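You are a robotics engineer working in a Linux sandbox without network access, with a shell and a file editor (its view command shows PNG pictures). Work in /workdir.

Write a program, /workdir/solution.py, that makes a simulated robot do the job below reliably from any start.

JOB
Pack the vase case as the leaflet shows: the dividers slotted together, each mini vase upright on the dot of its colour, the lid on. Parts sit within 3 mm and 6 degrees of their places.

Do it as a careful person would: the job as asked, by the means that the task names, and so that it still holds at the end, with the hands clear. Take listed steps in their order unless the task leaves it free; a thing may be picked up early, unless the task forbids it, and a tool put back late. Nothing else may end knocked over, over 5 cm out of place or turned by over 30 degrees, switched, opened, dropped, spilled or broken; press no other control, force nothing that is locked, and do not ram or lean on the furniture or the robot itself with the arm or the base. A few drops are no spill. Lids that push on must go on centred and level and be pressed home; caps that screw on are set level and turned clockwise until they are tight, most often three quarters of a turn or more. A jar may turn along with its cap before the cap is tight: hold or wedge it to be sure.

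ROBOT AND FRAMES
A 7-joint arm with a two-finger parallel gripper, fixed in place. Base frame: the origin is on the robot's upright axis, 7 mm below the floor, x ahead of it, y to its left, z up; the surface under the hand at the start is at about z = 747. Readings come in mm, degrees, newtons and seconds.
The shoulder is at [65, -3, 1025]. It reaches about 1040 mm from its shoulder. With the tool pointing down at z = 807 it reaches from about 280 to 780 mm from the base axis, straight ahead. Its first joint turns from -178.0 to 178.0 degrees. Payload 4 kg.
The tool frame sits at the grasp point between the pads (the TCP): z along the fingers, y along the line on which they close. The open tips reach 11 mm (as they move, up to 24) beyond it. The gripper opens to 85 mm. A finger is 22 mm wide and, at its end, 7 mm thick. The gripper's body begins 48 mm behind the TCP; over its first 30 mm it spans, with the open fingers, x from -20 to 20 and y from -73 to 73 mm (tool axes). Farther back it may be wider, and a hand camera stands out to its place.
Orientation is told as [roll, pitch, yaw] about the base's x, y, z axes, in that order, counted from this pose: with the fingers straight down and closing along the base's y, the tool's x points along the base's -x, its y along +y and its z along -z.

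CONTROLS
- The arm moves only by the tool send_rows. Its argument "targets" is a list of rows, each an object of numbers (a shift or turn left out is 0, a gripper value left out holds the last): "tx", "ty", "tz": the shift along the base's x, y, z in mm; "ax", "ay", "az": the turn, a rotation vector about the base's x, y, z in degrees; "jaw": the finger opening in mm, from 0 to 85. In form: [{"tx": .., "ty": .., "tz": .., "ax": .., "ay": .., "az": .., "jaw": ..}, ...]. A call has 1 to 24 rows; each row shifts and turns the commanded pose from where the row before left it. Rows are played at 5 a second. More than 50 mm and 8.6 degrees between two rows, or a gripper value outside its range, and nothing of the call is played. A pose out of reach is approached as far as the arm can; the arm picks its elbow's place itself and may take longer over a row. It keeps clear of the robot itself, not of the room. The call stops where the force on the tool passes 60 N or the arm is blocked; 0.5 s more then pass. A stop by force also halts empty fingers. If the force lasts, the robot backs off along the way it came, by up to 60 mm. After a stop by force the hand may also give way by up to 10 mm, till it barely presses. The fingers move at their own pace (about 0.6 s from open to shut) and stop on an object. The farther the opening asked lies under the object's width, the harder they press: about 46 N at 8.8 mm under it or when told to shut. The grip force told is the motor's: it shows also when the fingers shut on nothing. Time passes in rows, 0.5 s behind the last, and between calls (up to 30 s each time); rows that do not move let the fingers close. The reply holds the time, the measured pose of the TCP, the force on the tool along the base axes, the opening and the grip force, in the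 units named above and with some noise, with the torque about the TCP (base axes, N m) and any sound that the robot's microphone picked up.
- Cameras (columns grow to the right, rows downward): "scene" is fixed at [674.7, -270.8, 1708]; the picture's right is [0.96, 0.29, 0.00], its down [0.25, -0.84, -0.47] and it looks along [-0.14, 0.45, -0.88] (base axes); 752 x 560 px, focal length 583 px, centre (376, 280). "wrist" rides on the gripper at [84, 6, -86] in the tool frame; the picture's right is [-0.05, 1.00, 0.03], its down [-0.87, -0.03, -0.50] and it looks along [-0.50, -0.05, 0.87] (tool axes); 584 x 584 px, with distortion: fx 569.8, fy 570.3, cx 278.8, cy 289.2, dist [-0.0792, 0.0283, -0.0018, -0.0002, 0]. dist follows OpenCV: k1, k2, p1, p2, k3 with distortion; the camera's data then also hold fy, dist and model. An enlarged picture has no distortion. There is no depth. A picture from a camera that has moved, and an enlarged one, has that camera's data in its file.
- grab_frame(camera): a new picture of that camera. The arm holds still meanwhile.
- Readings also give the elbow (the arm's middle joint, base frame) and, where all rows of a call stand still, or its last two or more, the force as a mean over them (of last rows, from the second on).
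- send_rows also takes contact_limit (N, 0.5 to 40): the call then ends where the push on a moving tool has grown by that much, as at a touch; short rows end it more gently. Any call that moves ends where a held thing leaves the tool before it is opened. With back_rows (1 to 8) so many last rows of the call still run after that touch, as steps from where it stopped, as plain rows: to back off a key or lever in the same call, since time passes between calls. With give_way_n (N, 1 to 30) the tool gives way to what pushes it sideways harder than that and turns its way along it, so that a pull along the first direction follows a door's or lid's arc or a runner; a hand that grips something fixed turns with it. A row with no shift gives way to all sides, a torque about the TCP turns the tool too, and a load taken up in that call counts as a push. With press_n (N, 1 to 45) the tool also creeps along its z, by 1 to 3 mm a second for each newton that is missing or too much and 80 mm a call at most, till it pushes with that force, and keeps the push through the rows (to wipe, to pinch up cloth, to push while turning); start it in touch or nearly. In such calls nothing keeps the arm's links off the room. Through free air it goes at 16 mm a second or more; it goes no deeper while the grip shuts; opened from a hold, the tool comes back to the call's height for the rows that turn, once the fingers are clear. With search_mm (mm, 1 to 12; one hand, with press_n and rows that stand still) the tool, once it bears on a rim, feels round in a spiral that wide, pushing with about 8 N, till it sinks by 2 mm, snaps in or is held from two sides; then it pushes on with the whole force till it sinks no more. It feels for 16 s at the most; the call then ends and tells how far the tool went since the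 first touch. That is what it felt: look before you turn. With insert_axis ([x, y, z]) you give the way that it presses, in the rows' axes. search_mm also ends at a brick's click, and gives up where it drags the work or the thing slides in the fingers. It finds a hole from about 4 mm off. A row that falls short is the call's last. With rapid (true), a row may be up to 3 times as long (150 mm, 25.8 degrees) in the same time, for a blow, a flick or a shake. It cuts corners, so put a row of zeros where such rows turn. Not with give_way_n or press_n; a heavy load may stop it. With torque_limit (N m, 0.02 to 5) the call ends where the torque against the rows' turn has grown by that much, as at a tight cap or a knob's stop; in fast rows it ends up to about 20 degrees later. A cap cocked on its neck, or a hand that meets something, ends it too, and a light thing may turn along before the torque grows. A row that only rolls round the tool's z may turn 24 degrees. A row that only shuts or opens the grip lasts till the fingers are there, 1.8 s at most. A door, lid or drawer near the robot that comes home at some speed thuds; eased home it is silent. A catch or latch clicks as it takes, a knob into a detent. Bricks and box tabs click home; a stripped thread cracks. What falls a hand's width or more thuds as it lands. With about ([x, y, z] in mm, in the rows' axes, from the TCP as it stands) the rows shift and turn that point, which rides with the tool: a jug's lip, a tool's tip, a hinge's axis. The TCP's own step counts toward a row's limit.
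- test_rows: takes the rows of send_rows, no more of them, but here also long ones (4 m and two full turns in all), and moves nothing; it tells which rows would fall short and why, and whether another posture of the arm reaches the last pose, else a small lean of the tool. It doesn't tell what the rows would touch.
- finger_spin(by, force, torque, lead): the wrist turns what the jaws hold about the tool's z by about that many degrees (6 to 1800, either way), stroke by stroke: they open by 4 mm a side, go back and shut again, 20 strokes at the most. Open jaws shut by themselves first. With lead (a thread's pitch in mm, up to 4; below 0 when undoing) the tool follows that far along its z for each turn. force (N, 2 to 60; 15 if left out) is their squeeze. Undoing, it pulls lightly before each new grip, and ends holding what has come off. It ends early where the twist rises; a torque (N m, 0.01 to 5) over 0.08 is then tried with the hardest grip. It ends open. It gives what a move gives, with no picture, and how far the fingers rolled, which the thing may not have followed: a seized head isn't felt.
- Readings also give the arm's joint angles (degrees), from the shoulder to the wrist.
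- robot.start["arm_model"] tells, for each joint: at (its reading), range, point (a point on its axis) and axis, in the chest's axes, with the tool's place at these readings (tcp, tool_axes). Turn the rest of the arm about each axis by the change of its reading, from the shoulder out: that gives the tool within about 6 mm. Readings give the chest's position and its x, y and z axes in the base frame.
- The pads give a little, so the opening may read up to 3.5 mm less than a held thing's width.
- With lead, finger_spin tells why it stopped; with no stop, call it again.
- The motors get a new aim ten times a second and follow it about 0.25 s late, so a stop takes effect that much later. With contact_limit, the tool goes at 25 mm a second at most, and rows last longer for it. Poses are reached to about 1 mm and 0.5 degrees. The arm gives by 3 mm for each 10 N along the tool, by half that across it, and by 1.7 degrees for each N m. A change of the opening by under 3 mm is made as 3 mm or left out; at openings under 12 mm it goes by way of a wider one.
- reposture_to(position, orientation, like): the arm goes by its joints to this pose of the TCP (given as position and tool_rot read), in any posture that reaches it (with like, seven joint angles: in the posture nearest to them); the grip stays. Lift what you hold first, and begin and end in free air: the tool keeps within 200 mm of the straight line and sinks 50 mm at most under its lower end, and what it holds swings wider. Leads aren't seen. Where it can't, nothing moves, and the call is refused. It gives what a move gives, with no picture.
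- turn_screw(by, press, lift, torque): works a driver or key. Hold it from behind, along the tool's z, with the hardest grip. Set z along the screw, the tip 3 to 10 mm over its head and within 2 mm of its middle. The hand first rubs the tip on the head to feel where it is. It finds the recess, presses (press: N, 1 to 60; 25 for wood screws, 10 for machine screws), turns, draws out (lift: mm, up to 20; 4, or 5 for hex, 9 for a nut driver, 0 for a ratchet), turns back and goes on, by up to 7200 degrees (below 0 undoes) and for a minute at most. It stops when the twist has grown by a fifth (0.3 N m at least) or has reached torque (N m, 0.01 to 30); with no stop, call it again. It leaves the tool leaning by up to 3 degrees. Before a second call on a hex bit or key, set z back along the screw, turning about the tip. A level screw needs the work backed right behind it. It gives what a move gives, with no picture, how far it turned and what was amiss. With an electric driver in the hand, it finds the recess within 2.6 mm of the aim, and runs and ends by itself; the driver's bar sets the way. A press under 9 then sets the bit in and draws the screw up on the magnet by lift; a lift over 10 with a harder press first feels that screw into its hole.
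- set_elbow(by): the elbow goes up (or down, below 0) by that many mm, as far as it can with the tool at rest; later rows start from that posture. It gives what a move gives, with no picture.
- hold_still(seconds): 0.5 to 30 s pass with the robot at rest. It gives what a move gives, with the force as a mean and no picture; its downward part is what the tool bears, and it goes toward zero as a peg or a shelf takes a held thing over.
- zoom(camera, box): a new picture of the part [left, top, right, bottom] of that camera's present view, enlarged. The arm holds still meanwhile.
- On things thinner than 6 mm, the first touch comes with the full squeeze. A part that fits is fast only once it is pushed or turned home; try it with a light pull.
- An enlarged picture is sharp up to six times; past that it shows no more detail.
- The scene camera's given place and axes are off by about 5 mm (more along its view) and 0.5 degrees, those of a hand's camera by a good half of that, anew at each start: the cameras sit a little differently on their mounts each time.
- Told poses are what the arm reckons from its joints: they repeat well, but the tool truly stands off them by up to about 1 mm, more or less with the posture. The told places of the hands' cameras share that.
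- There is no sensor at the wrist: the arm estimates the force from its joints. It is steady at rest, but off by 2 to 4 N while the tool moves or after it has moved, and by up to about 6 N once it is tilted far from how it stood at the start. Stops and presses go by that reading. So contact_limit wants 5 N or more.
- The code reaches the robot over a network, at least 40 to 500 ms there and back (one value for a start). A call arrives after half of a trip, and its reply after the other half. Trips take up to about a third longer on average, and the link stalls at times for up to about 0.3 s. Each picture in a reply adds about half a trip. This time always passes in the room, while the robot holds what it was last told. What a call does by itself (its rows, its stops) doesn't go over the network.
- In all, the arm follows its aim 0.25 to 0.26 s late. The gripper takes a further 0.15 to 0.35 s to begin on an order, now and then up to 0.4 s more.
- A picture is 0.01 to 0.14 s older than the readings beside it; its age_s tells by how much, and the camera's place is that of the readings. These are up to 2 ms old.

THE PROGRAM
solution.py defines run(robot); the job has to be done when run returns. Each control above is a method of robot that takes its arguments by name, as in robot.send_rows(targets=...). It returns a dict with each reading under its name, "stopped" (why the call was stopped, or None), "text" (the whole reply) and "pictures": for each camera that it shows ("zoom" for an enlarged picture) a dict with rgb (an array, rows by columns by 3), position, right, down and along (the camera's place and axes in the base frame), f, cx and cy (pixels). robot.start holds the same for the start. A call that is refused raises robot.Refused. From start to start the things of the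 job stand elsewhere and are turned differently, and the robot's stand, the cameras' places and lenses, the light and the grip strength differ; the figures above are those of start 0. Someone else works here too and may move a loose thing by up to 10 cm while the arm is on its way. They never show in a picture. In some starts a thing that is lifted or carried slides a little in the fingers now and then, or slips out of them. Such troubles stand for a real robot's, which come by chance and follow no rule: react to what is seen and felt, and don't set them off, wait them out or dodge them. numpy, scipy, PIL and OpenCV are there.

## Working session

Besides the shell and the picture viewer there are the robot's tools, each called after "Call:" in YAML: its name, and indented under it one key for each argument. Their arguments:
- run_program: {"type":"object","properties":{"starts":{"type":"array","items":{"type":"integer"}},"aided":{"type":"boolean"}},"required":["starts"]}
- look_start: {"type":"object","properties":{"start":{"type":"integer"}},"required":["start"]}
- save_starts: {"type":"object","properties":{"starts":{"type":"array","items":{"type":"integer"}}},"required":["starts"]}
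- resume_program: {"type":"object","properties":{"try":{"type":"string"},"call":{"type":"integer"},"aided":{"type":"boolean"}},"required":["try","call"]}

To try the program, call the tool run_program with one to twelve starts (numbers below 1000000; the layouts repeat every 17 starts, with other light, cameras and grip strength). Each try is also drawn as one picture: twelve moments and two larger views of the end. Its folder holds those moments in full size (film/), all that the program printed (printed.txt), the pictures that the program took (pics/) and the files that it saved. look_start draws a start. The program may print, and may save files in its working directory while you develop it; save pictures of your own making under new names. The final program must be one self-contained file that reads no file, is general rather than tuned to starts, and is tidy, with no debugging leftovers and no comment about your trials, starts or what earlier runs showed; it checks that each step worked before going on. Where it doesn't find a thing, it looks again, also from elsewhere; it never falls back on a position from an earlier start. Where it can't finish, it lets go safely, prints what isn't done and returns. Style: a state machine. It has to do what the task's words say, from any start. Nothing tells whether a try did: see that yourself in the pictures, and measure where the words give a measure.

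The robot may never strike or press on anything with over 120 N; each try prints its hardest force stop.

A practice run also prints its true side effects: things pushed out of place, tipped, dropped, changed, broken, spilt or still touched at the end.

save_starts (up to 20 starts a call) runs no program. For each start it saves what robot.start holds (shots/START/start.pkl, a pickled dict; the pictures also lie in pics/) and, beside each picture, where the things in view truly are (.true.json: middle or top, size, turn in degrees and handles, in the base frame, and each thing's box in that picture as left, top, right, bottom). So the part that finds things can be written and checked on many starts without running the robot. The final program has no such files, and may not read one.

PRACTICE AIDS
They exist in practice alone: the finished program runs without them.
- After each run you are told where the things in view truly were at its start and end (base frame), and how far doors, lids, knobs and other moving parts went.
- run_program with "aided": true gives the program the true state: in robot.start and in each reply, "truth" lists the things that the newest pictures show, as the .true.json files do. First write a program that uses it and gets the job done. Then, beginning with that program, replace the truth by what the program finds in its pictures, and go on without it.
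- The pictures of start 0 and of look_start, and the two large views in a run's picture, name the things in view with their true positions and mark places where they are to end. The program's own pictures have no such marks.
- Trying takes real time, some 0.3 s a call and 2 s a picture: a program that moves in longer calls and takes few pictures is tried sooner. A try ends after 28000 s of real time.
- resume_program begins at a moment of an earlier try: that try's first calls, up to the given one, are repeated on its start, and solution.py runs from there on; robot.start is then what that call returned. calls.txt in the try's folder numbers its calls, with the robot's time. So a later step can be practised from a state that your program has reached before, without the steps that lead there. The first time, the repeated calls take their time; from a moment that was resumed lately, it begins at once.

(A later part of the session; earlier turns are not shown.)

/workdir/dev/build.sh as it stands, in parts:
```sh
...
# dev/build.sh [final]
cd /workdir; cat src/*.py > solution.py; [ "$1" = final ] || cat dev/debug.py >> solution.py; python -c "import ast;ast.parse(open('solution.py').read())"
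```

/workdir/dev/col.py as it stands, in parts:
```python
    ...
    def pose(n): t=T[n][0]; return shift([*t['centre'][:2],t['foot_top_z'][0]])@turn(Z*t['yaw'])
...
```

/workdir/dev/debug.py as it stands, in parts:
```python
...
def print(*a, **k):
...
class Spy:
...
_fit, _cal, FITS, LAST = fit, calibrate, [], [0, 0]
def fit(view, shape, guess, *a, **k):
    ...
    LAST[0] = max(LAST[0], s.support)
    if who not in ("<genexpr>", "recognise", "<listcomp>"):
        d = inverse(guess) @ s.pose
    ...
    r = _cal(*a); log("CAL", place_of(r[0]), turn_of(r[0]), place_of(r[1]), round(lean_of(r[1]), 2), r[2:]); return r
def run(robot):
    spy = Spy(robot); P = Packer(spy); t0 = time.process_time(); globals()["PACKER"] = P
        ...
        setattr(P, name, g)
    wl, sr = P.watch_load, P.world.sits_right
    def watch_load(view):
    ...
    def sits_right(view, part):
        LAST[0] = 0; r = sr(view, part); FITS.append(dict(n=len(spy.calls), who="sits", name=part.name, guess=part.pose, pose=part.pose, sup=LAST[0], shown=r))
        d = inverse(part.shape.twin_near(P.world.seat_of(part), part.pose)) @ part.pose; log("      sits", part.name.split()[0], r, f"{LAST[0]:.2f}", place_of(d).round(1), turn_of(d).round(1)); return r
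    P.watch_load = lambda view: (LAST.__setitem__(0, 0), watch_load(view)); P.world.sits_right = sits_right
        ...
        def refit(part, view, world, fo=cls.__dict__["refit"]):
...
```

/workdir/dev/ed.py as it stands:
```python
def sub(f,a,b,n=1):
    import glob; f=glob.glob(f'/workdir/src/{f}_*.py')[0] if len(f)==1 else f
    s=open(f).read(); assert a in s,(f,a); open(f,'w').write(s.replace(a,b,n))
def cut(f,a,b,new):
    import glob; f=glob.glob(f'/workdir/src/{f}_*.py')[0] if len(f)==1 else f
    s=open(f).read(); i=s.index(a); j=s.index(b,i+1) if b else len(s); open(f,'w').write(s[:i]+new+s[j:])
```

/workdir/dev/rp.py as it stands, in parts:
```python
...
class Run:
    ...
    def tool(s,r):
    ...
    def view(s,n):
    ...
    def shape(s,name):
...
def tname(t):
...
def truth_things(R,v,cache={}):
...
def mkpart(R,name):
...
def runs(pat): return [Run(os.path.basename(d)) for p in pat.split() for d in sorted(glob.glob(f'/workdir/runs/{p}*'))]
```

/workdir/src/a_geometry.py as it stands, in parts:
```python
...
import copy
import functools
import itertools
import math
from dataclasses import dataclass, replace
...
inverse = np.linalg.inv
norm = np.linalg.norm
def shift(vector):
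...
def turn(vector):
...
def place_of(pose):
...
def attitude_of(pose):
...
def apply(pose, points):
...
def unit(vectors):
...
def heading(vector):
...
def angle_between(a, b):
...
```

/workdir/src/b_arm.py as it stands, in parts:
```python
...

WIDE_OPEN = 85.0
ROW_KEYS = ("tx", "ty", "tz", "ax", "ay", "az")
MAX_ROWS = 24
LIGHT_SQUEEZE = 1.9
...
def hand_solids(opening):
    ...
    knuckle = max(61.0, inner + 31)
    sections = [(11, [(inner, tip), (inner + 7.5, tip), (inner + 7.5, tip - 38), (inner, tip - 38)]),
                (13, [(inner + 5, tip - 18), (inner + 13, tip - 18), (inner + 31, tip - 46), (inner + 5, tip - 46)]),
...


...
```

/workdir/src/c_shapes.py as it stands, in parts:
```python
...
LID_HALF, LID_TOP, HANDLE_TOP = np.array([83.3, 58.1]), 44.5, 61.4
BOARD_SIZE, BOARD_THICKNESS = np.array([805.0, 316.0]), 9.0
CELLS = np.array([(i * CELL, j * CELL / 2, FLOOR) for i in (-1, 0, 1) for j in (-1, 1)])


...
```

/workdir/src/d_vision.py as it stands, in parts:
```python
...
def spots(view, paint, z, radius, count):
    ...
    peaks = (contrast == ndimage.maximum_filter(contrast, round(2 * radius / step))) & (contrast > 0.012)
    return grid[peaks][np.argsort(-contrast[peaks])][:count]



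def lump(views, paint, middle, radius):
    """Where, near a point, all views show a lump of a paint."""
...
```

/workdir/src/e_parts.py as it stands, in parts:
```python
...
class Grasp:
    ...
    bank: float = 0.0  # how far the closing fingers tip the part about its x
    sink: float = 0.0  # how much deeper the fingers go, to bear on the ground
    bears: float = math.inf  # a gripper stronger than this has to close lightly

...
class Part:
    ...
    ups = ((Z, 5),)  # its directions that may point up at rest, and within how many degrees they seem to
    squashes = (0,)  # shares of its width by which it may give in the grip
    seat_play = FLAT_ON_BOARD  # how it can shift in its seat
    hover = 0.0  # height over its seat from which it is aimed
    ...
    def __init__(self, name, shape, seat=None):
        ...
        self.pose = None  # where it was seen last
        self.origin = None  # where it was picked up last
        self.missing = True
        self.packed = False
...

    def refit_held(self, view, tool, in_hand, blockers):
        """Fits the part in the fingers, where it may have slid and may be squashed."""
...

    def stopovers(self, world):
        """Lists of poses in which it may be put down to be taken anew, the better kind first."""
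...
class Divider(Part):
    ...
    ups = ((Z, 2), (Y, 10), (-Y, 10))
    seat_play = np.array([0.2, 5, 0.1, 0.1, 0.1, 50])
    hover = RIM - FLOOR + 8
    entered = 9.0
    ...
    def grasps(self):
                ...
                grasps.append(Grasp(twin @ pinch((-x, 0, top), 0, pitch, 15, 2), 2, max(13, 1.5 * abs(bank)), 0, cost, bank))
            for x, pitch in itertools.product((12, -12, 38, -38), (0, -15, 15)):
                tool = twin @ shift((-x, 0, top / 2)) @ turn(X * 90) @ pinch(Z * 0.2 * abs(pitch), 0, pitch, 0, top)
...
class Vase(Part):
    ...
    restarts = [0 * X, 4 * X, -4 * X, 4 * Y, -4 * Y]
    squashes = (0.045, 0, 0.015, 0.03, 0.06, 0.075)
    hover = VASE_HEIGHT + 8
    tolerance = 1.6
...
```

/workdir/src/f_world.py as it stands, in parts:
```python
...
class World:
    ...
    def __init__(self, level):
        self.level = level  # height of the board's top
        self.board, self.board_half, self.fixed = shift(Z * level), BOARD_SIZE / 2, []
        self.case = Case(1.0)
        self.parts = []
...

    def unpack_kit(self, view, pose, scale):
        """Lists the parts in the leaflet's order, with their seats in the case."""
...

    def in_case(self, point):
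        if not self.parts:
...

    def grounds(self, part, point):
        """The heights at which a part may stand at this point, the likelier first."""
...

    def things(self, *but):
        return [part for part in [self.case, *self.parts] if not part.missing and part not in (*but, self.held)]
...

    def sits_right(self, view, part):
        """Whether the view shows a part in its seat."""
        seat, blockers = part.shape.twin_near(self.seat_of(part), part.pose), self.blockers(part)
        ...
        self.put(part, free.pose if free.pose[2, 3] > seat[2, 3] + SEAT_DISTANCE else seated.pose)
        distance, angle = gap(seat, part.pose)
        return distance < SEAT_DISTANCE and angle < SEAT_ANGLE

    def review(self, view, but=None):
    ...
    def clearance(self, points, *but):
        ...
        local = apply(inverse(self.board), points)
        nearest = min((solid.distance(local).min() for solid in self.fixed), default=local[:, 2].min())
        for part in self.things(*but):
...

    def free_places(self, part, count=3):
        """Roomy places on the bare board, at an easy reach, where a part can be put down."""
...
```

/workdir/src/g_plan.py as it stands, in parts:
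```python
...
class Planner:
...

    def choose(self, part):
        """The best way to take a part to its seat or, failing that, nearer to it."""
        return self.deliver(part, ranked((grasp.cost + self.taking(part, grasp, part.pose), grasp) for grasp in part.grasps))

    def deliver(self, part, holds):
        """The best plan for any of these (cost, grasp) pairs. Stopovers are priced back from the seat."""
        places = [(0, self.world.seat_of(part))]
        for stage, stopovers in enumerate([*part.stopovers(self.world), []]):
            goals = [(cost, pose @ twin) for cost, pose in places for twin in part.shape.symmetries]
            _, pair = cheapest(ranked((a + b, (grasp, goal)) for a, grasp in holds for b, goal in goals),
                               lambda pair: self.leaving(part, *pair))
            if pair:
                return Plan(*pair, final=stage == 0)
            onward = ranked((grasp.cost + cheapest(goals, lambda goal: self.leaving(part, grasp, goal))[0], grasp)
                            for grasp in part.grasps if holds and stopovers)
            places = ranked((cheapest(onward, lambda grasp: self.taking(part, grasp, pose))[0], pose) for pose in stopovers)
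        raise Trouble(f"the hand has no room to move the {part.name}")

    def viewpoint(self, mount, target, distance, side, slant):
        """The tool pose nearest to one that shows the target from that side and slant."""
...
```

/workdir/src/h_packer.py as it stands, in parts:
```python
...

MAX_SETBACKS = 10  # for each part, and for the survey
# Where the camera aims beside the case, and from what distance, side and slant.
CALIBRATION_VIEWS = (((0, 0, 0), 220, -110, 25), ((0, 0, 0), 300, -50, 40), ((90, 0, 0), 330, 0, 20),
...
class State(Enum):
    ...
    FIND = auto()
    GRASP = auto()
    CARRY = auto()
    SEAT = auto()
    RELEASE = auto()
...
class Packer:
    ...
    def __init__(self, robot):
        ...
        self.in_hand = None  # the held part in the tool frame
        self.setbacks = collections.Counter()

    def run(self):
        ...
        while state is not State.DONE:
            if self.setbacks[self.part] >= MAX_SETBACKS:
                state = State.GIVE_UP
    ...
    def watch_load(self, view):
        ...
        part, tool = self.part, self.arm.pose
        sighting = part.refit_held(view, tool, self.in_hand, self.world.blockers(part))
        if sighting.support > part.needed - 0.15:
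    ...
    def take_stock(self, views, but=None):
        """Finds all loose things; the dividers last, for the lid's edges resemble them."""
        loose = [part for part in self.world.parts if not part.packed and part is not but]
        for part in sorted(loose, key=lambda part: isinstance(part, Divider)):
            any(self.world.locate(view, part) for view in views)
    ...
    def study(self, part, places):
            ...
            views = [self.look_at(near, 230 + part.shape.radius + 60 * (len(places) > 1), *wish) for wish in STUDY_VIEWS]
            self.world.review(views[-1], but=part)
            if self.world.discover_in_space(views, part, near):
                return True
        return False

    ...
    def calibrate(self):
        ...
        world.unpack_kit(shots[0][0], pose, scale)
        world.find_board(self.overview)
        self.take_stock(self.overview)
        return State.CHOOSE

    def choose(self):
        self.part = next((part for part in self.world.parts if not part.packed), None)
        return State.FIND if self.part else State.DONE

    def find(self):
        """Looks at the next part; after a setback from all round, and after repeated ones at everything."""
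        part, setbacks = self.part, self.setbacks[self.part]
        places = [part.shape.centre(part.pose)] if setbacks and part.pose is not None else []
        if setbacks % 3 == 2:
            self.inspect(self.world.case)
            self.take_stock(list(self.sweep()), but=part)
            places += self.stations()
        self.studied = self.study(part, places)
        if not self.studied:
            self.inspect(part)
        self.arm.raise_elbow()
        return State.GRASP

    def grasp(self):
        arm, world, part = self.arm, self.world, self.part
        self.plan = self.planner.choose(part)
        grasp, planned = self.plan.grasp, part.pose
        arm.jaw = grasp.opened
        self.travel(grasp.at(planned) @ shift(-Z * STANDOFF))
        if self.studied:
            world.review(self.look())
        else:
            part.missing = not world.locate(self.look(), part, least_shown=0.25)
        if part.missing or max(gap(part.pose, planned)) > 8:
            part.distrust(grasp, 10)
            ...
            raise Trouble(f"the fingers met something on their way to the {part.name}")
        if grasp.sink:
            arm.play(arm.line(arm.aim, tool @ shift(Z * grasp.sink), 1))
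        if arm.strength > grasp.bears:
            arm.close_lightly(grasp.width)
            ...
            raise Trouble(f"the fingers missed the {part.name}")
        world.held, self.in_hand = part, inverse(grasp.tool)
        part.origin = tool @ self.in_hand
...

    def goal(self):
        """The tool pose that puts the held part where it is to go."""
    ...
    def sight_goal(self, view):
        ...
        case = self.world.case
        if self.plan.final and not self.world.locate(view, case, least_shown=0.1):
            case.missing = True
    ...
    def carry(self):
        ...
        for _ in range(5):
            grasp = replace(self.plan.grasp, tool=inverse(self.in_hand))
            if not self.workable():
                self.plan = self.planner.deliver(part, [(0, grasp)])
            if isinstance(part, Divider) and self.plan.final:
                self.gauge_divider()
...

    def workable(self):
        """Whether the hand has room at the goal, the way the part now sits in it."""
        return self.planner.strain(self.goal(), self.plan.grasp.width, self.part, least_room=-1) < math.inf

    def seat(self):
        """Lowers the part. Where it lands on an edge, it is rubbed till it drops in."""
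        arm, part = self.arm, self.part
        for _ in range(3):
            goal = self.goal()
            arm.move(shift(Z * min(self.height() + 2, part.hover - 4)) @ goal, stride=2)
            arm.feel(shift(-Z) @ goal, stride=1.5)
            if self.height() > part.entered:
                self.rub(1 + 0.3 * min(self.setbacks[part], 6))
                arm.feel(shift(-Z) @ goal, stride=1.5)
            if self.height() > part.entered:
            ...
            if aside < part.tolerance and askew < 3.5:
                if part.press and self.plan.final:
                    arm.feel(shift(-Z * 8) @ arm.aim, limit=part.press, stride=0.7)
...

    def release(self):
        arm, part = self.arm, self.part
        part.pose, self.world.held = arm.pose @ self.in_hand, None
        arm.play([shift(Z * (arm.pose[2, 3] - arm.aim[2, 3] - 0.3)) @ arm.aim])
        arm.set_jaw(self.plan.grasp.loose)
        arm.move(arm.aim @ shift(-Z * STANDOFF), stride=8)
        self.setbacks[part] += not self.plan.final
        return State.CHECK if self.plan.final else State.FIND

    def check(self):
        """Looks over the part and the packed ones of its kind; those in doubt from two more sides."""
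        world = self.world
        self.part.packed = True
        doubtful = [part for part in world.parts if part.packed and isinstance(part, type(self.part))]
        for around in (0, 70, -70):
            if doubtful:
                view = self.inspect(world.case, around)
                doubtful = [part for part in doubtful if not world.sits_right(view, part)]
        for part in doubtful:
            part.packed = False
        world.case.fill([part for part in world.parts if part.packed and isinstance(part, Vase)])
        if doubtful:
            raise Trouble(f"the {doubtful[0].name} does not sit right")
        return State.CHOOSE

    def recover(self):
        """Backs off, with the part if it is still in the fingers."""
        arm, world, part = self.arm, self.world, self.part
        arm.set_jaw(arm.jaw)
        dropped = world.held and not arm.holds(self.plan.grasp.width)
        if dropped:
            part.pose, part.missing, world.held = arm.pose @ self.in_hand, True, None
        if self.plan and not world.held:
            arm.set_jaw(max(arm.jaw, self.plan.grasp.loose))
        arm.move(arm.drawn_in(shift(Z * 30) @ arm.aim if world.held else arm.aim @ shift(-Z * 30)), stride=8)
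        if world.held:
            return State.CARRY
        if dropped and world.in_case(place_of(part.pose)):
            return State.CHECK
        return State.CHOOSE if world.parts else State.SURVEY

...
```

View /workdir/v/a.jpg

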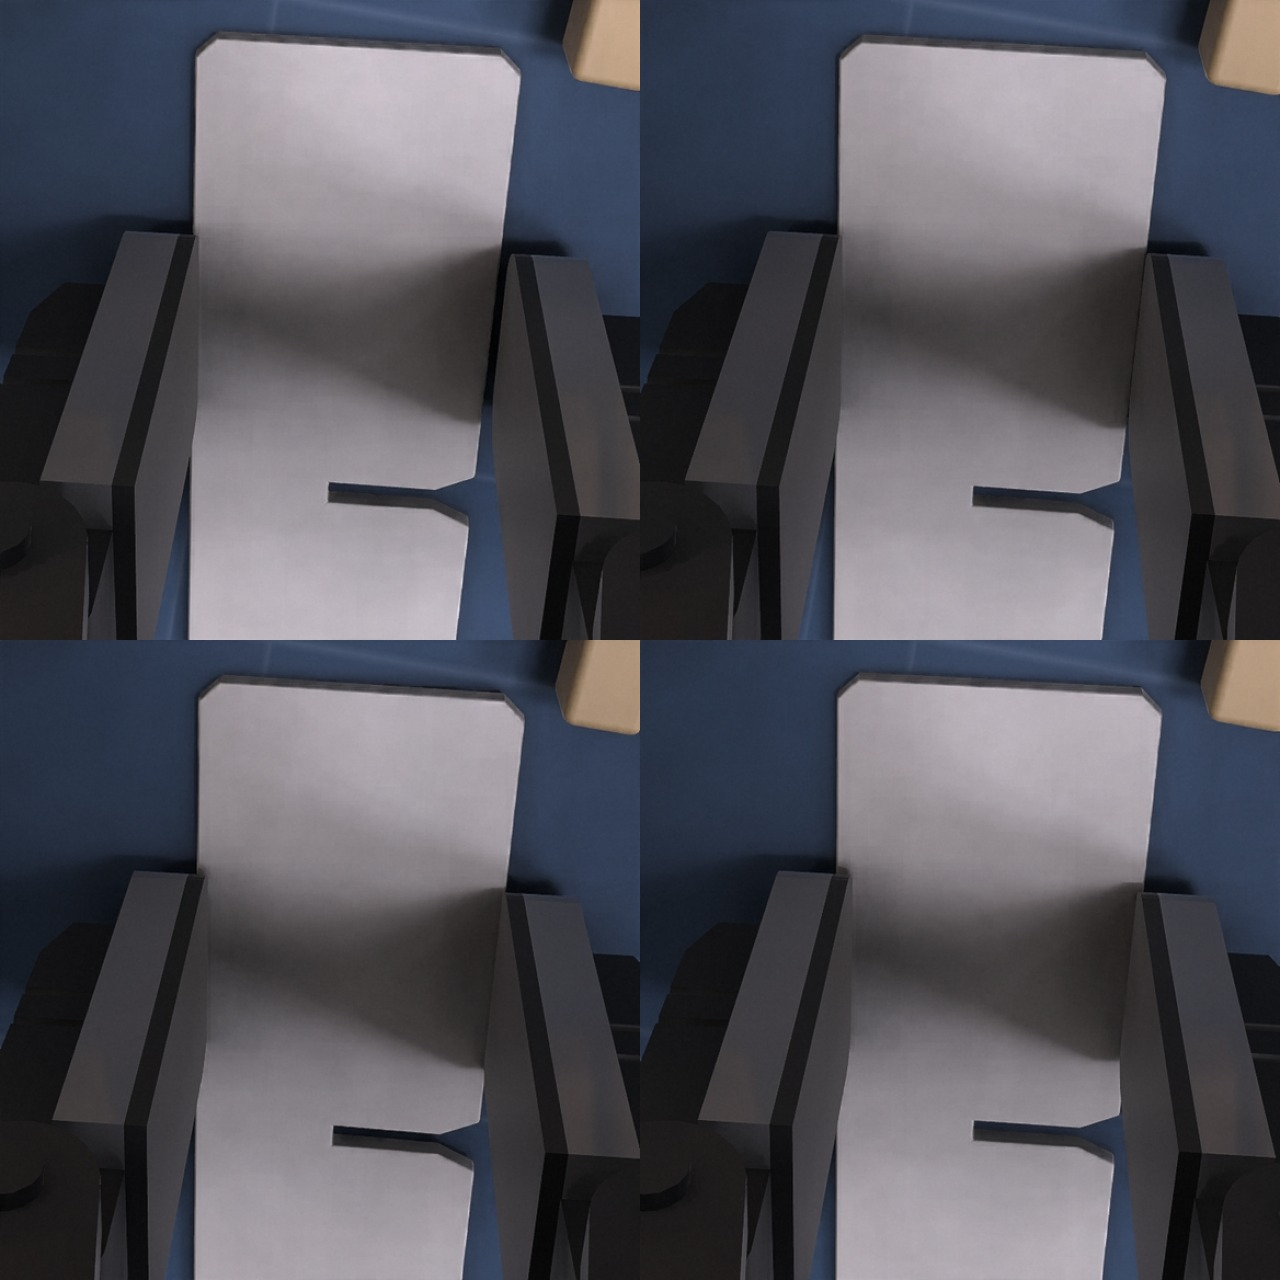

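```bash
cd /workdir
cd dev; cat > t24.py <<'E'
"""held vase estimators against truth"""
from rp import *
from multiprocessing import Pool
def cases():
    for R in runs('011_ 013_ 022_'):
        last=None
        for f in R.fits:
            if f['who']=='load' and 'vase' in f['name']: yield R,f
def one(i):
    R,f=D[i]; v=R.view(f['n']); T=[t for t in v.truth or [] if tname(t)==f['name']]
    r=next(c[2] for c in R.calls[:f['n']][::-1] if 'gripper_width' in c[2])
    if not T or T[0]['tilt']>8 or r['finger_force']<1: return
    t=T[0]; p=mkpart(R,f['name']); ih=inverse(v.tool)@f['guess']; bl=[(s,P) for n,sh,P in truth_things(R,v) if n!=f['name'] for s in sh.opaque]
    width=np.ptp(apply(attitude_of(ih),p.shape.corners)[:,1]); out=[]
    for share in SH:
        s=fit([v],p.shape.squashed(ih[1,:3],share),shift(t['centre']-p.shape.centre(f['guess']))@f['guess'],p.play,2.4,bl,v.tool)
        out.append([*(v.tool[:3,:3].T@(p.shape.centre(s.pose)-t['centre'])),s.error,lean_of(s.pose)-t['tilt']])
    return dict(run=R.d.split('/')[-1],n=f['n'],name=f['name'],k=R.k,width=width,w=r['gripper_width'],q=r['finger_force'],low=t['centre'][2]-R.level<45,pitch=angle_between(v.tool[:3,2],-Z),out=np.array(out),old=v.tool[:3,:3].T@(p.shape.centre(f['pose'])-t['centre']))
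SH=np.arange(-.03,.091,.015)
if __name__=='__main__':
    D=list(cases())
    with Pool(2) as P: O=[o for o in P.map(one,range(len(D))) if o]
    pickle.dump(O,open('/tmp/t24.pkl','wb'))
    for run,g in itertools.groupby(O,key=lambda o:o['run']):
        g=list(g); s=f"{run:13s} q{np.median([o['q'] for o in g]):4.1f} give{np.median([43*o['k']-o['w'] for o in g]):4.1f}"
        for low in (0,1):
            h=[o for o in g if o['low']==low]
            if h: b=[o['out'][:,3].argmin() for o in h]; E=np.array([o['out'][i,:3] for o,i in zip(h,b)]); s+=f" | n{len(h):2d} sq{np.median(SH[b]):.3f} x{E[:,0].mean():4.1f}±{E[:,0].std():.1f} z{E[:,2].mean():4.1f}±{E[:,2].std():.1f}"
        print(s)
E
time python t24.py
```

```text
011_start0    q 8.5 give 2.5 | n10 sq0.060 x 0.4±0.3 z-1.3±0.5 | n 9 sq0.045 x-0.6±0.8 z 0.0±0.9
011_start2    q13.5 give 2.0 | n 8 sq0.045 x-0.1±0.3 z-0.5±0.5 | n 8 sq0.045 x-0.2±0.5 z-0.0±0.8
011_start3    q 6.8 give 2.1 | n 8 sq0.045 x 0.8±0.4 z-1.1±0.5 | n 8 sq0.045 x 0.6±0.4 z-0.6±0.5
011_start5    q10.3 give 2.0 | n12 sq0.045 x 0.2±0.4 z-0.5±0.5 | n11 sq0.045 x-0.1±0.8 z-0.5±0.4
013_start0    q 7.4 give 2.1 | n 9 sq0.060 x 0.4±0.5 z-1.4±0.5 | n10 sq0.060 x-0.3±1.0 z-0.4±0.8
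013_start1    q10.1 give 2.1 | n11 sq0.060 x 0.5±0.4 z-0.6±0.6 | n16 sq0.037 x-0.5±0.8 z 0.3±0.7
013_start10   q 9.7 give 1.1 | n 9 sq0.030 x 0.3±0.7 z-1.3±0.8 | n 8 sq0.015 x-0.1±0.7 z-0.8±0.6
013_start14   q10.5 give 1.2 | n12 sq0.030 x-0.3±0.2 z 0.1±0.9 | n11 sq0.030 x-0.2±0.5 z-0.2±0.9
013_start7    q11.5 give 2.4 | n11 sq0.060 x-0.3±0.4 z-0.8±0.6 | n10 sq0.052 x-0.1±0.5 z-1.1±0.5
013_start8    q15.3 give 2.1 | n 8 sq0.045 x-0.7±0.3 z-1.3±0.5 | n 9 sq0.060 x-0.3±0.3 z-1.7±0.6
022_start121  q14.1 give 1.8 | n 8 sq0.045 x-0.2±0.4 z-0.6±0.6 | n10 sq0.045 x-0.1±0.6 z-0.8±0.8
022_start129  q 9.9 give 1.7 | n 8 sq0.045 x 0.4±0.4 z-1.2±0.6 | n11 sq0.045 x 0.4±0.7 z-1.3±0.3
022_start133  q 9.9 give 2.5 | n26 sq0.060 x 0.6±0.5 z-0.7±0.5 | n13 sq0.060 x 0.3±0.8 z-0.3±0.9
022_start8    q 2.4 give 0.1 | n11 sq0.015 x-0.5±0.4 z-0.9±0.4 | n17 sq0.015 x 0.0±0.5 z-0.8±0.5
real	0m23.888s
user	0m43.495s
sys	0m1.374s
```

```bash
cd /workdir/dev; python - <<'E'
import pickle,numpy as np
O=pickle.load(open('/tmp/t24.pkl','rb')); SH=np.arange(-.03,.091,.015); O=[o for o in O if 43*o['k']-o['w']<3.3]
def rep(tag,f):
    s=tag
    for low in (0,1):
        E=np.array([f(o) for o in O if o['low']==low]); s+=f" | x{E[:,0].mean():5.2f}±{E[:,0].std():.2f} max{abs(E[:,0]).max():.1f} z{E[:,2].mean():5.2f}±{E[:,2].std():.2f} max{abs(E[:,2]).max():.1f}"
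    print(s)
rep('old  ',lambda o:o['old']); rep('best ',lambda o:o['out'][o['out'][:,3].argmin()])
for b in (-.012,-.006,0,.006):
    rep(f'{b:.3f}',lambda o:[np.interp((43*o['k']-o['w'])/43+b,SH,c) for c in o['out'].T])
E
```

```text
old   | x 0.19±0.58 max1.5 z-0.95±0.65 max2.4 | x 0.26±1.16 max3.5 z-0.91±1.06 max3.6
best  | x 0.15±0.61 max1.7 z-0.88±0.62 max2.4 | x-0.11±0.75 max2.4 z-0.58±0.86 max2.8
-0.012 | x-0.35±0.59 max1.8 z-0.35±0.64 max2.0 | x-0.61±0.67 max2.6 z-0.05±0.66 max1.7
-0.006 | x-0.16±0.60 max1.6 z-0.54±0.63 max2.3 | x-0.39±0.64 max2.1 z-0.27±0.64 max1.9
0.000 | x 0.04±0.60 max1.6 z-0.76±0.63 max2.5 | x-0.16±0.61 max1.7 z-0.51±0.62 max2.3
0.006 | x 0.26±0.61 max1.8 z-1.01±0.61 max2.7 | x 0.11±0.61 max1.7 z-0.76±0.60 max2.6
```

```bash
cd /workdir; rm -rf /tmp/src_bak2; cp -r src /tmp/src_bak2; cd dev; python - <<'E'
from ed import *
sub('a',"import functools\n","import functools\nimport heapq\n")
sub('c',"BOARD_SIZE, BOARD_THICKNESS = np.array([805.0, 316.0]), 9.0\n","BOARD_SIZE, BOARD_THICKNESS = np.array([805.0, 316.0]), 9.0\nSTAND_HEIGHT = 8.0\n")
sub('d',"[:count]\n\n\n\n","[:count]\n\n\n")
# ---- parts
sub('e',"    sink: float = 0.0  # how much deeper the fingers go, to bear on the ground\n","")
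sub('e',"    squashes = (0,)  # shares of its width by which it may give in the grip\n","    give = 0.0  # share of its width by which the grip may squash it\n    berth = 1.0  # how many times the usual room it is given while it stands loose\n")
sub('e',"        self.origin = None  # where it was picked up last\n","")
cut('e',"    def refit_held(","    def stopovers(",'''    def refit_held(self, view, tool, in_hand, squash, blockers):
        """Fits the part in the fingers, where it may have slid."""
        shape = self.shape.squashed(in_hand[1, :3], np.clip(squash, 0, self.give))
        return best_of(fit([view], shape, tool @ shift(slide) @ in_hand, self.play, 2.4, blockers, tool)
                       for slide in self.slides)

''')
sub('e',"    squashes = (0.045, 0, 0.015, 0.03, 0.06, 0.075)\n","    give = 0.07\n")
sub('e',"    seat_play = np.array([0.2, 5, 0.1, 0.1, 0.1, 50])\n","    berth = 2.5\n    seat_play = np.array([0.2, 5, 0.1, 0.1, 0.1, 50])\n")
cut('e',"            for x, pitch in itertools.product((12, -12, 38, -38)","    def stopovers(",'''            grasps += [Grasp(twin @ pinch((-x, 0, top), 0, 0, 10, 2), 2, 8, 0, 25) for x in offsets]
            for x, end, pitch in itertools.product(np.arange(self.half - 8, 5, -14), (-1, 1), (0, -15, 15, -30, 30)):
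                tool = twin @ shift((end * x, 0, top / 2)) @ turn(X * 90) @ pinch(0 * X, 0, pitch, 5.5 - 0.1 * abs(pitch), top)
                grasps += [Grasp(tool @ turn(Z * roll), top, top + 8, top, x + 3 * abs(pitch), bears=0) for roll in (0, 180)]
        return grasps

    @functools.cached_property
    def pushes(self):
        """Where the shut fingers can push it when it lies flat, and one step of that; from the ground under its middle."""
        beside = DIVIDER_HEIGHT * self.shape.scale / 2 + FINGER
        ways = [(-X * (self.half + FINGER), 90, shift(X * 10)), (-Y * beside, 0, shift(Y * 10))]
        for end in (-1, 1):
            pivot = shift(-X * end * self.half / 2)
            ways.append((X * end * (self.half - 13) - Y * beside, 0, pivot @ turn(Z * end * 10) @ inverse(pivot)))
        return [(twin @ pinch(point, roll + flip, 0, 0, 0), twin @ step @ inverse(twin))
                for point, roll, step in ways for flip in (0, 180) for twin in self.shape.symmetries]

''')
sub('b',"WIDE_OPEN = 85.0\n","WIDE_OPEN = 85.0\nFINGER = 7.5  # its thickness\n")
sub('b',"(inner + 7.5, tip), (inner + 7.5, tip - 38)","(inner + FINGER, tip), (inner + FINGER, tip - 38)")
# ---- world
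sub('f',"        self.board, self.board_half, self.fixed = shift(Z * level), BOARD_SIZE / 2, []\n","        self.board, self.board_half = shift(Z * level), BOARD_SIZE / 2\n        self.fixed, self.stands = [], []  # solids in the board's frame\n")
sub('f',"    def unpack_kit(",'''    def find_stands(self, views):
        """The stands are the narrow strips of wood on the board."""
        grid = np.stack(np.meshgrid(*(np.arange(8 - half, half - 8, 1.5) for half in self.board_half), STAND_HEIGHT), axis=-1)[:, :, 0]
        blue = np.array([blueness(view, apply(self.board, grid)) for view in views])
        blue -= np.nanmedian(blue)
        wood = ndimage.binary_opening((blue < -0.62).sum(axis=0) > (blue > -0.3).sum(axis=0))
        patches, count = ndimage.label(ndimage.binary_closing(wood, iterations=2))
        strips = [cv2.minAreaRect(grid[patches == number + 1][:, :2].astype(np.float32)) for number in range(count)]
        self.stands = [prism(cv2.boxPoints(strip), 0, STAND_HEIGHT) for strip in strips if 2 < min(strip[1]) < 24 < max(strip[1])]

    def unpack_kit(''')
sub('f',"    def in_case(self, point):",'''    def off_brink(self, frame):
        """How far a frame on the board is from standing just short of an edge, with its x pointing over it."""
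        local = inverse(self.board) @ frame
        inside = self.board_half - abs(place_of(local)[:2])
        askew = np.degrees(np.arccos(np.minimum(abs(local[:2, 0]), 1)))
        return (abs(inside - 11) + 0.5 * askew).min() if inside.min() > 5 else math.inf

    def in_case(self, point):''')
sub('f',"    def things(self, *but):",'''    def off_seat(self, part):
        """How far a part is beside its seat, above it, and askew."""
        seat = part.shape.twin_near(self.seat_of(part), part.pose)
        offset = place_of(part.pose) - place_of(seat)
        return norm(offset[:2]), offset[2], gap(seat, part.pose)[1]

    def seated(self, part):
        aside, above, askew = self.off_seat(part)
        return math.hypot(aside, above) < SEAT_DISTANCE and askew < SEAT_ANGLE

    def nearly_seated(self, part):
        """Whether a part can be set right without being taken out."""
        return not part.missing and (np.array(self.off_seat(part)) < [4, part.hover - 6, 18]).all()

    def loose(self):
        return [part for part in self.parts if not part.packed]

    def things(self, *but):''')
sub('f',"    def sits_right(self, view, part):\n        \"\"\"Whether the view shows a part in its seat.\"\"\"",'''    def confirm(self, view, part):
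        """As locate, but a view in which the part's place is hidden does not speak against it."""
        return part.refit(view, self).shown < 0.25 or self.locate(view, part, least_shown=0.2)

    def measure_seated(self, view, part):
        """Finds a part in or near its seat. Returns whether the view shows it there."""''')
sub('f','''        distance, angle = gap(seat, part.pose)
        return distance < SEAT_DISTANCE and angle < SEAT_ANGLE
''',"        return True\n")
cut('f',"        nearest = min((solid.distance(local).min() for solid in self.fixed)","    def free_places(",'''        nearest = min((solid.distance(local).min() for solid in self.fixed + self.stands), default=local[:, 2].min())
        for part in self.things(*but):
            berth = 1 if part.packed else part.berth
            near = points[norm(points - part.shape.centre(part.pose), axis=1) < part.shape.radius + berth * max(nearest, 0)]
            if len(near):
                local = apply(inverse(part.pose), near)
                nearest = min(nearest, *(solid.distance(local).min() / berth for solid in part.shape.solids))
        return nearest

''')
# ---- planner
cut('g',"    def choose(self, part):","            onward = ",'''    def choose(self, part):
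        """The best way to take a part to its seat or, failing that, nearer to it; None if there is no room."""
        holds = ranked((grasp.cost + self.taking(part, grasp, part.pose), grasp) for grasp in part.grasps)
        if holds and self.world.nearly_seated(part):
            return Plan(holds[0][1], part.pose, final=True)
        return self.deliver(part, holds, direct=part is self.world.loose()[0])

    def deliver(self, part, holds, direct):
        """The best plan for any of these (cost, grasp) pairs. Stopovers are priced back from the seat."""
        places = [(0, self.world.seat_of(part))] if direct else []
        for stage, stopovers in enumerate([*part.stopovers(self.world), []]):
            goals = [(cost, pose @ twin) for cost, pose in places for twin in part.shape.symmetries]
            _, pair = cheapest(ranked((a + b, (grasp, goal)) for a, grasp in holds for b, goal in goals),
                               lambda pair: self.leaving(part, *pair))
            if pair:
                return Plan(*pair, final=stage == 0)
''')
cut('g',"            onward = ","    def viewpoint(",'''            onward = ranked((grasp.cost + (cheapest(goals, lambda goal: self.leaving(part, grasp, goal))[0] if goals else 0), grasp)
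                            for grasp in part.grasps if holds and stopovers)
            places = ranked((cheapest(onward, lambda grasp: self.taking(part, grasp, pose))[0], pose) for pose in stopovers)
        return None

    def strokes(self, part, frame, flat):
        """All pushes of a divider that lies flat in a frame: where each takes the frame, and the tool's way."""
        outline = apply(flat, part.shape.skin) * [0.95, 0.8, 0] + Z * 4
        least_room = min(self.world.clearance(apply(frame, outline), part) - 0.1, 0)
        for tool, step in part.pushes:
            moved, way = frame, [frame @ inverse(step) @ tool, frame @ tool]
            if self.strain(shift(Z * 4) @ way[0], 0, part) == math.inf:
                continue
            while len(way) < 20:
                moved = moved @ step
                way = way + [moved @ tool]
                if (self.world.off_brink(moved) == math.inf or not self.arm.reaches(shift(Z * STANDOFF) @ way[-1])
                        or self.world.clearance(apply(moved, outline), part) < least_room
                        or self.room(shift(Z * 4) @ way[-1], 0, part) < 0.8):
                    break
                yield moved, way

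    def shove(self, part):
        """The tool's way for the first of a few pushes that bring an end of a fallen divider out over the board's edge."""
        flat = part.shape.resting(turn(X * 90), 0 * X)
        frame = shift(part.shape.centre(part.pose) * [1, 1, 0] + Z * self.world.level) @ turn(Z * heading(part.pose[:3, 0]))
        queue, visited, order = [(0, 0, 0, frame, None)], [], itertools.count(1)
        while queue and len(visited) < 60:
            _, _, spent, frame, first = heapq.heappop(queue)
            if first and self.world.off_brink(frame) < 14:
                if any(self.taking(part, grasp, frame @ flat) < math.inf for grasp in part.grasps):
                    return first
            if all(max(gap(frame, other)) > 22 for other in visited):
                visited.append(frame)
                for moved, way in self.strokes(part, frame, flat):
                    cost = spent + 25 + len(way)
                    heapq.heappush(queue, (cost + 2 * self.world.off_brink(moved), next(order), cost, moved, first or way))
        raise Trouble(f"the {part.name} cannot be pushed to an edge")

''')
# ---- packer
sub('h',"MAX_SETBACKS = 10  # for each part, and for the survey\n","MAX_SETBACKS = 20  # for each part, and for the survey\nMAX_JAMS = 3  # setbacks in one hold, after which the part is put down and taken anew\n")
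sub('h',"    GRASP = auto()\n","    GRASP = auto()\n    PUSH = auto()\n")
sub('h',"        self.setbacks = collections.Counter()\n","        self.setbacks, self.jams = collections.Counter(), 0\n")
sub('h',"            if self.setbacks[self.part] >= MAX_SETBACKS:","            if self.setbacks[self.part] >= MAX_SETBACKS + 2 * MAX_JAMS * bool(self.world.held):")
sub('h',"        sighting = part.refit_held(view, tool, self.in_hand, self.world.blockers(part))","        squash = 1 - self.arm.opening / self.plan.grasp.width\n        sighting = part.refit_held(view, tool, self.in_hand, squash, self.world.blockers(part))")
sub('h',"        loose = [part for part in self.world.parts if not part.packed and part is not but]\n","        loose = [part for part in self.world.loose() if part is not but]\n")
sub('h',"            self.world.review(views[-1], but=part)\n","            self.world.review(views[-1], but=part)\n            self.world.find_stands(self.overview + views)\n")
sub('h',"        world.find_board(self.overview)\n","        world.find_board(self.overview)\n        world.find_stands(self.overview)\n")
cut('h',"    def choose(self):","        grasp, planned = ",'''    def choose(self):
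        """The next part of the leaflet, unless a later one has fallen into the case."""
        world, loose = self.world, self.world.loose()
        fallen = [part for part in loose if world.holds(part) and not world.nearly_seated(part)]
        self.part = next(iter(fallen[::-1] + loose), None)
        return State.FIND if self.part else State.DONE

    def find(self):
        """Looks at the part; after a setback from all round, and after repeated ones at everything."""
        world, part, setbacks = self.world, self.part, self.setbacks[self.part]
        places = [part.shape.centre(part.pose)] if world.holds(part) or setbacks and part.pose is not None else []
        if setbacks % 3 == 2:
            self.inspect(world.case)
            self.take_stock(list(self.sweep()), but=part)
            places += self.stations()
        self.studied = self.study(part, places) or world.nearly_seated(part)
        if not self.studied:
            self.inspect(part)
        self.arm.raise_elbow()
        return State.GRASP

    def grasp(self):
        arm, world, part = self.arm, self.world, self.part
        self.plan = self.planner.choose(part)
        if not self.plan:
            if isinstance(part, Divider):
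                return State.PUSH
            raise Trouble(f"the hand has no room to take the {part.name}")
''')
sub('h',"world.locate(self.look(), part, least_shown=0.25)","world.confirm(self.look(), part)")
sub('h','''        if grasp.sink:
            arm.play(arm.line(arm.aim, tool @ shift(Z * grasp.sink), 1))
''',"")
cut('h',"        world.held, self.in_hand = part, inverse(grasp.tool)","    def goal(self):",'''        world.held, self.in_hand, self.jams = part, inverse(grasp.tool), 0
        if world.nearly_seated(part):
            return State.SEAT
        arm.move(shift(Z * 20) @ arm.aim, stride=5)
        return State.CARRY

    def push(self):
        """A fallen divider cannot be pinched off the board, so it is pushed to the board's edge."""
        arm, part = self.arm, self.part
        way = self.planner.shove(part)
        arm.jaw = 0
        self.travel(shift(Z * STANDOFF) @ way[0])
        arm.feel(shift(-Z * 3) @ way[0], stride=2)
        ground = arm.pose[2, 3] - way[0][2, 3]
        if ground > 2:
            raise Trouble(f"the fingers met something beside the {part.name}")
        arm.play([shift(Z * (ground - 1)) @ tool for tool in way], contact_limit=14)
        part.pose = shift(-Z * ground) @ arm.pose @ inverse(way[1]) @ part.pose
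        arm.move(shift(unit(place_of(way[-2]) - place_of(way[-1])) * 3) @ arm.aim, shift(Z * STANDOFF) @ arm.aim, stride=8)
        self.setbacks[part] += 1
        return State.FIND

''')
sub('h',"not self.world.locate(view, case, least_shown=0.1)","not self.world.confirm(view, case)")
cut('h',"            grasp = replace(self.plan.grasp, tool=inverse(self.in_hand))","            if isinstance(part, Divider) and self.plan.final:",'''            if not self.workable():
                self.replan()
''')
cut('h',"    def workable(self):","    def seat(self):",'''    def workable(self):
        """Whether the goal is still worth trying, and the hand has room there the way the part now sits in it."""
        if self.plan.final and self.jams >= MAX_JAMS:
            return False
        return self.planner.strain(self.goal(), self.plan.grasp.width, self.part, least_room=-1) < math.inf

    def replan(self):
        grasp = replace(self.plan.grasp, tool=inverse(self.in_hand))
        plan = self.planner.deliver(self.part, [(0, grasp)], direct=self.plan.final and self.jams < MAX_JAMS)
        if not plan:
            raise Trouble(f"the hand has no room to put down the {self.part.name}")
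        self.plan = plan

''')
sub('h','''            if self.height() > part.entered:
                raise Trouble(f"the {part.name} does not go down")
''','''            if not self.plan.final:
                return State.RELEASE
            if self.height() > part.entered:
                raise Trouble(f"the {part.name} does not go down")
''')
sub('h',"                if part.press and self.plan.final:","                if part.press:")
cut('h',"    def release(self):","def run(robot):",'''    def release(self):
        arm, part = self.arm, self.part
        part.pose, part.packed, self.world.held = arm.pose @ self.in_hand, self.plan.final, None
        self.setbacks[part] += not self.plan.final
        arm.play([shift(Z * (arm.pose[2, 3] - arm.aim[2, 3] - 0.3)) @ arm.aim])
        arm.set_jaw(self.plan.grasp.loose)
        arm.move(arm.aim @ shift(-Z * STANDOFF), stride=8)
        return State.CHECK

    def check(self):
        """Looks over what is packed; at parts in doubt from two more sides."""
        world, part = self.world, self.part
        doubtful = [other for other in ([part] if isinstance(part, Lid) else world.parts) if other.packed]
        measured = collections.Counter()
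        for around in (0, 70, -70):
            if doubtful:
                view = self.inspect(world.case, around)
                seen = [other for other in doubtful if world.measure_seated(view, other)]
                measured.update(seen)
                doubtful = [other for other in doubtful if other not in seen or not world.seated(other)]
        wrong = [other for other in doubtful if measured[other] > 1 or isinstance(other, type(part))]
        for other in wrong:
            other.packed, other.missing = False, not measured[other]
        world.case.fill([other for other in world.parts if other.packed and isinstance(other, Vase)])
        if wrong:
            raise Trouble(f"the {wrong[0].name} does not sit right")
        return State.CHOOSE

    def recover(self):
        """Backs off, with the part if it is still in the fingers."""
        arm, world, part = self.arm, self.world, self.part
        arm.set_jaw(arm.jaw)
        if world.held and not arm.holds(self.plan.grasp.width):
            part.pose, part.missing, world.held = arm.pose @ self.in_hand, True, None
            part.packed = world.holds(part)
        if self.plan and not world.held:
            arm.set_jaw(max(arm.jaw, self.plan.grasp.loose))
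        arm.move(arm.drawn_in(shift(Z * 30) @ arm.aim if world.held else arm.aim @ shift(-Z * 30)), stride=8)
        if world.held:
            self.jams += 1
            return State.CARRY
        if part and part.packed:
            return State.CHECK
        return State.CHOOSE if world.parts else State.SURVEY

    def give_up(self):
        """Sets down what is in the fingers, takes the hand away, and tells what is not done."""
        arm = self.arm
        with contextlib.suppress(Trouble, self.robot.Refused):
            if self.world.held:
                arm.feel(shift(Z * (self.world.level - arm.aim[2, 3])) @ arm.aim, stride=2)
                self.plan.final = False
                self.release()
            arm.move(arm.drawn_in(shift(Z * 80) @ arm.aim), stride=15)
        print("Not done:", ", ".join(part.name for part in self.world.loose()) or "the survey or the last check")
        return State.DONE


''')
sub('f',"    def grounds(self, part, point):",'''    def holds(self, part):
        """Whether a part was last in the case or over it."""
        return part.pose is not None and self.in_case(part.shape.centre(part.pose))

    def grounds(self, part, point):''')
for f in 'fh':
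    s=open(__import__('glob').glob(f'/workdir/src/{f}_*.py')[0]).read()
sub('f',"def holds(self, part)","def over_case(self, part)"); sub('h',"world.holds(","world.over_case(",9)
sub('debug.py',"P.world.sits_right","P.world.measure_seated",9)
sub('debug.py',"part.name.split()[0], r, f\"{LAST[0]:.2f}\"","part.name.split()[0], r and ('ok' if P.world.seated(part) else 'OFF'), f\"{LAST[0]:.2f}\"")
sub('debug.py','if who not in ("<genexpr>", "recognise", "<listcomp>"):','if who not in ("<genexpr>", "recognise", "<listcomp>", "measure_seated", "settled"):')
E
cat t13.py | head -40
```

```text
"""planner on true layouts"""
from tv import *
import json,sys,os
class Rb:
    def __init__(s,st): s.start=st
def setup(n):
    st=pickle.load(open(f'../shots/{n}/start.pkl','rb')); T=json.load(open(f'../shots/{n}/pics/000_scene.true.json'))['things']
    T+=[t for t in json.load(open(f'../shots/{n}/pics/000_wrist.true.json'))['things'] if not any(t['centre']==u['centre'] for u in T)]
    P=Packer(Rb(st)); W=P.world; g=lambda k:[t for t in T if k in t['name']]
    c=[t for t in T if t['name']=='vase case'][0]; k=c['size'][0]/171.5; W.level=c['foot_top_z'][0]
    W.case=Case(k); ok=W.find_board([View(st['pictures']['scene'])])
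    W.unpack_kit(View(st['pictures']['scene']),tpose(c),k)
    for p in W.parts:
        ts=g(p.name.split()[-2]) if p.name!='lid' else g('lid')
        if 'second' in p.name: ts=ts[1:]
        p.t=ts[0] if ts else None
        if ts: W.put(p,tpose(ts[0]))
    return P,ok
if __name__=='__main__':
  for n in sorted(map(int,os.listdir('../shots')),key=lambda n:(n%17,n)):
    P,ok=setup(n); W=P.world; out=[f"{n}",'' if ok else 'NOBOARD',f"case r{norm((place_of(W.case.pose)-P.arm.shoulder)[:2]):.0f}"]
    for p in W.parts:
        if p.t is None: out.append(p.name[:5]+'?'); continue
        if 'vase' not in p.name:
            d=place_of(p.pose)-P.arm.shoulder; s=f"{p.name[:3]} r{norm(d[:2]):.0f} a{abs((heading(p.pose[:,0])-heading(d)+90)%180-90):.0f}"
            try: pl=P.planner.choose(p); t=inverse(pl.grasp.tool); s+=f" x{t[0,3]:.0f}"+(f" p{180-lean_of(t):.0f}" if lean_of(t)<179 else '')+('' if pl.final else ' STOP')
            except Trouble: s+=' FAIL'
            out.append(s)
        p.pose=W.seat_of(p); p.packed=True
    print(' | '.join(o for o in out if o))
```

```bash
cd /workdir/dev; grep -c "over_case" ../src/f_world.py ../src/h_packer.py; cat > t25.py <<'E'
"""stands + board outline on recorded overviews"""
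from rp import *
def world(R):
    W=World(R.level); W.case=Case(R.k); ns=[n for n in R.pics if 'wrist' in R.calls[n-1][2]['pictures']][:3]; V=[R.view(n) for n in ns]
    W.ok=W.find_board(V); W.find_stands(V); return W,V
if __name__=='__main__':
  for R in runs('011_ 013_ 020_ 021_ 022_'):
    W,V=world(R); b=[t for c in [R.start]+[c[2] for c in R.calls] if isinstance(c,dict) for t in c.get('truth') or [] if 'board' in t['name']]
    e=(W.board[:3,:3].T@(place_of(W.board)-b[0]['centre']))[:2].round(),round((heading(W.board[:,0])-b[0]['yaw']+90)%180-90,1) if b else ''
    S=sorted((round(r[0][0]),round(r[0][1]),*sorted(map(round,r[1]))) for r in (cv2.minAreaRect(s.corners[:,:2].astype(np.float32)) for s in W.stands))
    print(R.d.split('start')[1],'' if W.ok else 'NOBOARD',*e,' '.join(f"{x},{y}:{b}x{a}" for x,y,a,b in S))
E
python t25.py
```

```text
../src/f_world.py:1
../src/h_packer.py:3
0  [-0.  0.] -0.0 -211,62:58x18 -211,120:58x16 0,95:86x18 27,-85:39x22 284,-140:34x14
1  [1. 2.] -0.0 -261,-141:37x19 -214,120:58x16 -213,61:60x19 1,96:85x18
10  [-1.  0.] 0.3 -328,-129:38x20 -207,61:57x13 -207,117:57x16 0,93:84x16
13  [  1. -12.] -0.0 -261,-113:36x18 -214,131:58x16 -213,74:60x14 -1,109:86x16 230,137:46x22 381,-147:27x3
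14  [-0.  0.] -0.5 -333,-97:39x20 -279,-135:28x5 -214,63:58x15 -214,120:58x18 -1,98:87x15
2  [ -0. -21.] -0.4 -204,86:57x4 -202,134:54x8 -1,114:82x13 44,80:42x21 363,-136:27x12
3  [ 1. -1.] -0.3 -325,-73:28x21 -278,-72:32x15 -209,120:57x15 -208,64:58x14 1,97:84x15
5  [-0. -0.] -0.2 -321,-84:35x22 -292,-118:59x15 -211,117:58x18 -210,60:60x15 -1,97:85x16
7  [-1. -1.] 0.3 -216,123:58x16 -169,-40:94x4 0,100:88x18
8  [ 1. -1.] -0.2 -205,60:57x15 -205,114:57x18 0,93:82x13
0  [-0. -0.] -0.0 -211,62:58x18 -211,120:58x16 0,95:86x18 283,-140:36x14
1  [1. 2.] -0.0 -260,-141:39x20 -213,61:60x19 -213,120:60x16 0,96:87x18
10  [-1.  0.] 0.3 -328,-129:38x20 -207,61:57x14 -207,117:57x16 0,93:82x16
12  [0. 1.] -0.2 -300,-103:36x15 -211,63:57x16 -211,119:57x16 1,96:84x16
13  [  1. -12.] -0.0 -261,-112:38x18 -214,74:58x14 -214,131:58x16 0,109:84x16 230,137:46x22 381,-147:27x3
14  [-0.  0.] -0.4 -333,-96:39x20 -279,-135:28x5 -214,63:58x15 -214,120:58x18 -1,96:87x15
7  [-1. -1.] 0.3 -216,123:58x16 -169,-67:66x4 0,100:88x18
8  [ 1. -0.] -0.2 -206,114:57x18 -204,60:57x15 0,92:81x14
102  [ 0. -0.] 0.1 -211,62:58x18 -211,120:58x16 -23,-114:71x15 0,95:84x18 25,-83:27x17 282,-140:36x14
105  [-1.  2.] -0.9 -344,-40:54x5 -329,-80:29x19 -277,-135:32x4 -244,-98:54x5 -210,59:60x15 -209,114:58x15 -1,94:85x16
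106  [ 1. -7.] -1.0 -318,-118:39x21 -258,-95:117x10 -219,126:60x18 -218,65:58x18 -3,105:87x16 244,139:46x20
108  [-1. -1.] 0.3 -211,62:58x14 -211,119:58x18 0,95:87x16
111  [1. 0.] 0.2 -218,65:63x16 -218,123:60x18 1,98:90x20
113  [-0. -0.] 0.1 -331,-41:92x5 -309,-115:32x22 -267,-40:33x4 -230,-63:30x6 -204,60:56x15 -203,114:57x16 0,93:82x12 62,-23:31x12
104  [  0. -18.] -0.5 -268,-47:25x21 -204,78:58x14 -204,133:57x15 -185,-137:384x9 0,111:82x15 203,-137:268x9 362,-138:28x8
107  [-1. -4.] 0.2 -249,-22:94x3 -211,121:58x16 -210,65:60x15 1,99:86x16
109  [-1. -1.] 0.3 -277,-59:27x21 -217,123:60x16 -215,63:60x20 0,99:85x16
114  [ 1. -1.] -0.1 -210,63:57x16 -210,118:57x16 0,96:88x16
13  [  1. -12.] -0.0 -258,-112:37x19 -214,131:58x16 -213,74:60x14 -1,109:86x16 230,137:46x22 381,-147:27x3
8  [ 1. -1.] -0.2 -205,114:56x20 -204,60:57x14 0,93:81x14
121  [ -0. -18.] -0.4 -204,78:57x15 -203,133:56x16 -184,-136:384x10 2,109:84x15 204,-137:267x8 362,-137:27x8
129  [-0.  0.] 0.3 -375,-132:32x13 -207,116:57x18 -206,61:63x16 0,92:86x18
13  [  1. -12.] -0.0 -258,-112:37x19 -214,74:58x14 -214,131:58x16 -1,108:85x15 230,137:45x22 380,-147:28x3
131  [0. 1.] -0.2 -300,-104:36x20 -238,-103:30x3 -211,63:58x16 -211,118:58x16 -1,96:85x16
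133  [0. 0.] -0.6 -333,-96:38x19 -214,63:58x15 -214,119:58x16 0,97:85x14
8  [ 1. -1.] -0.2 -206,114:57x18 -204,60:57x15 0,92:81x14
```

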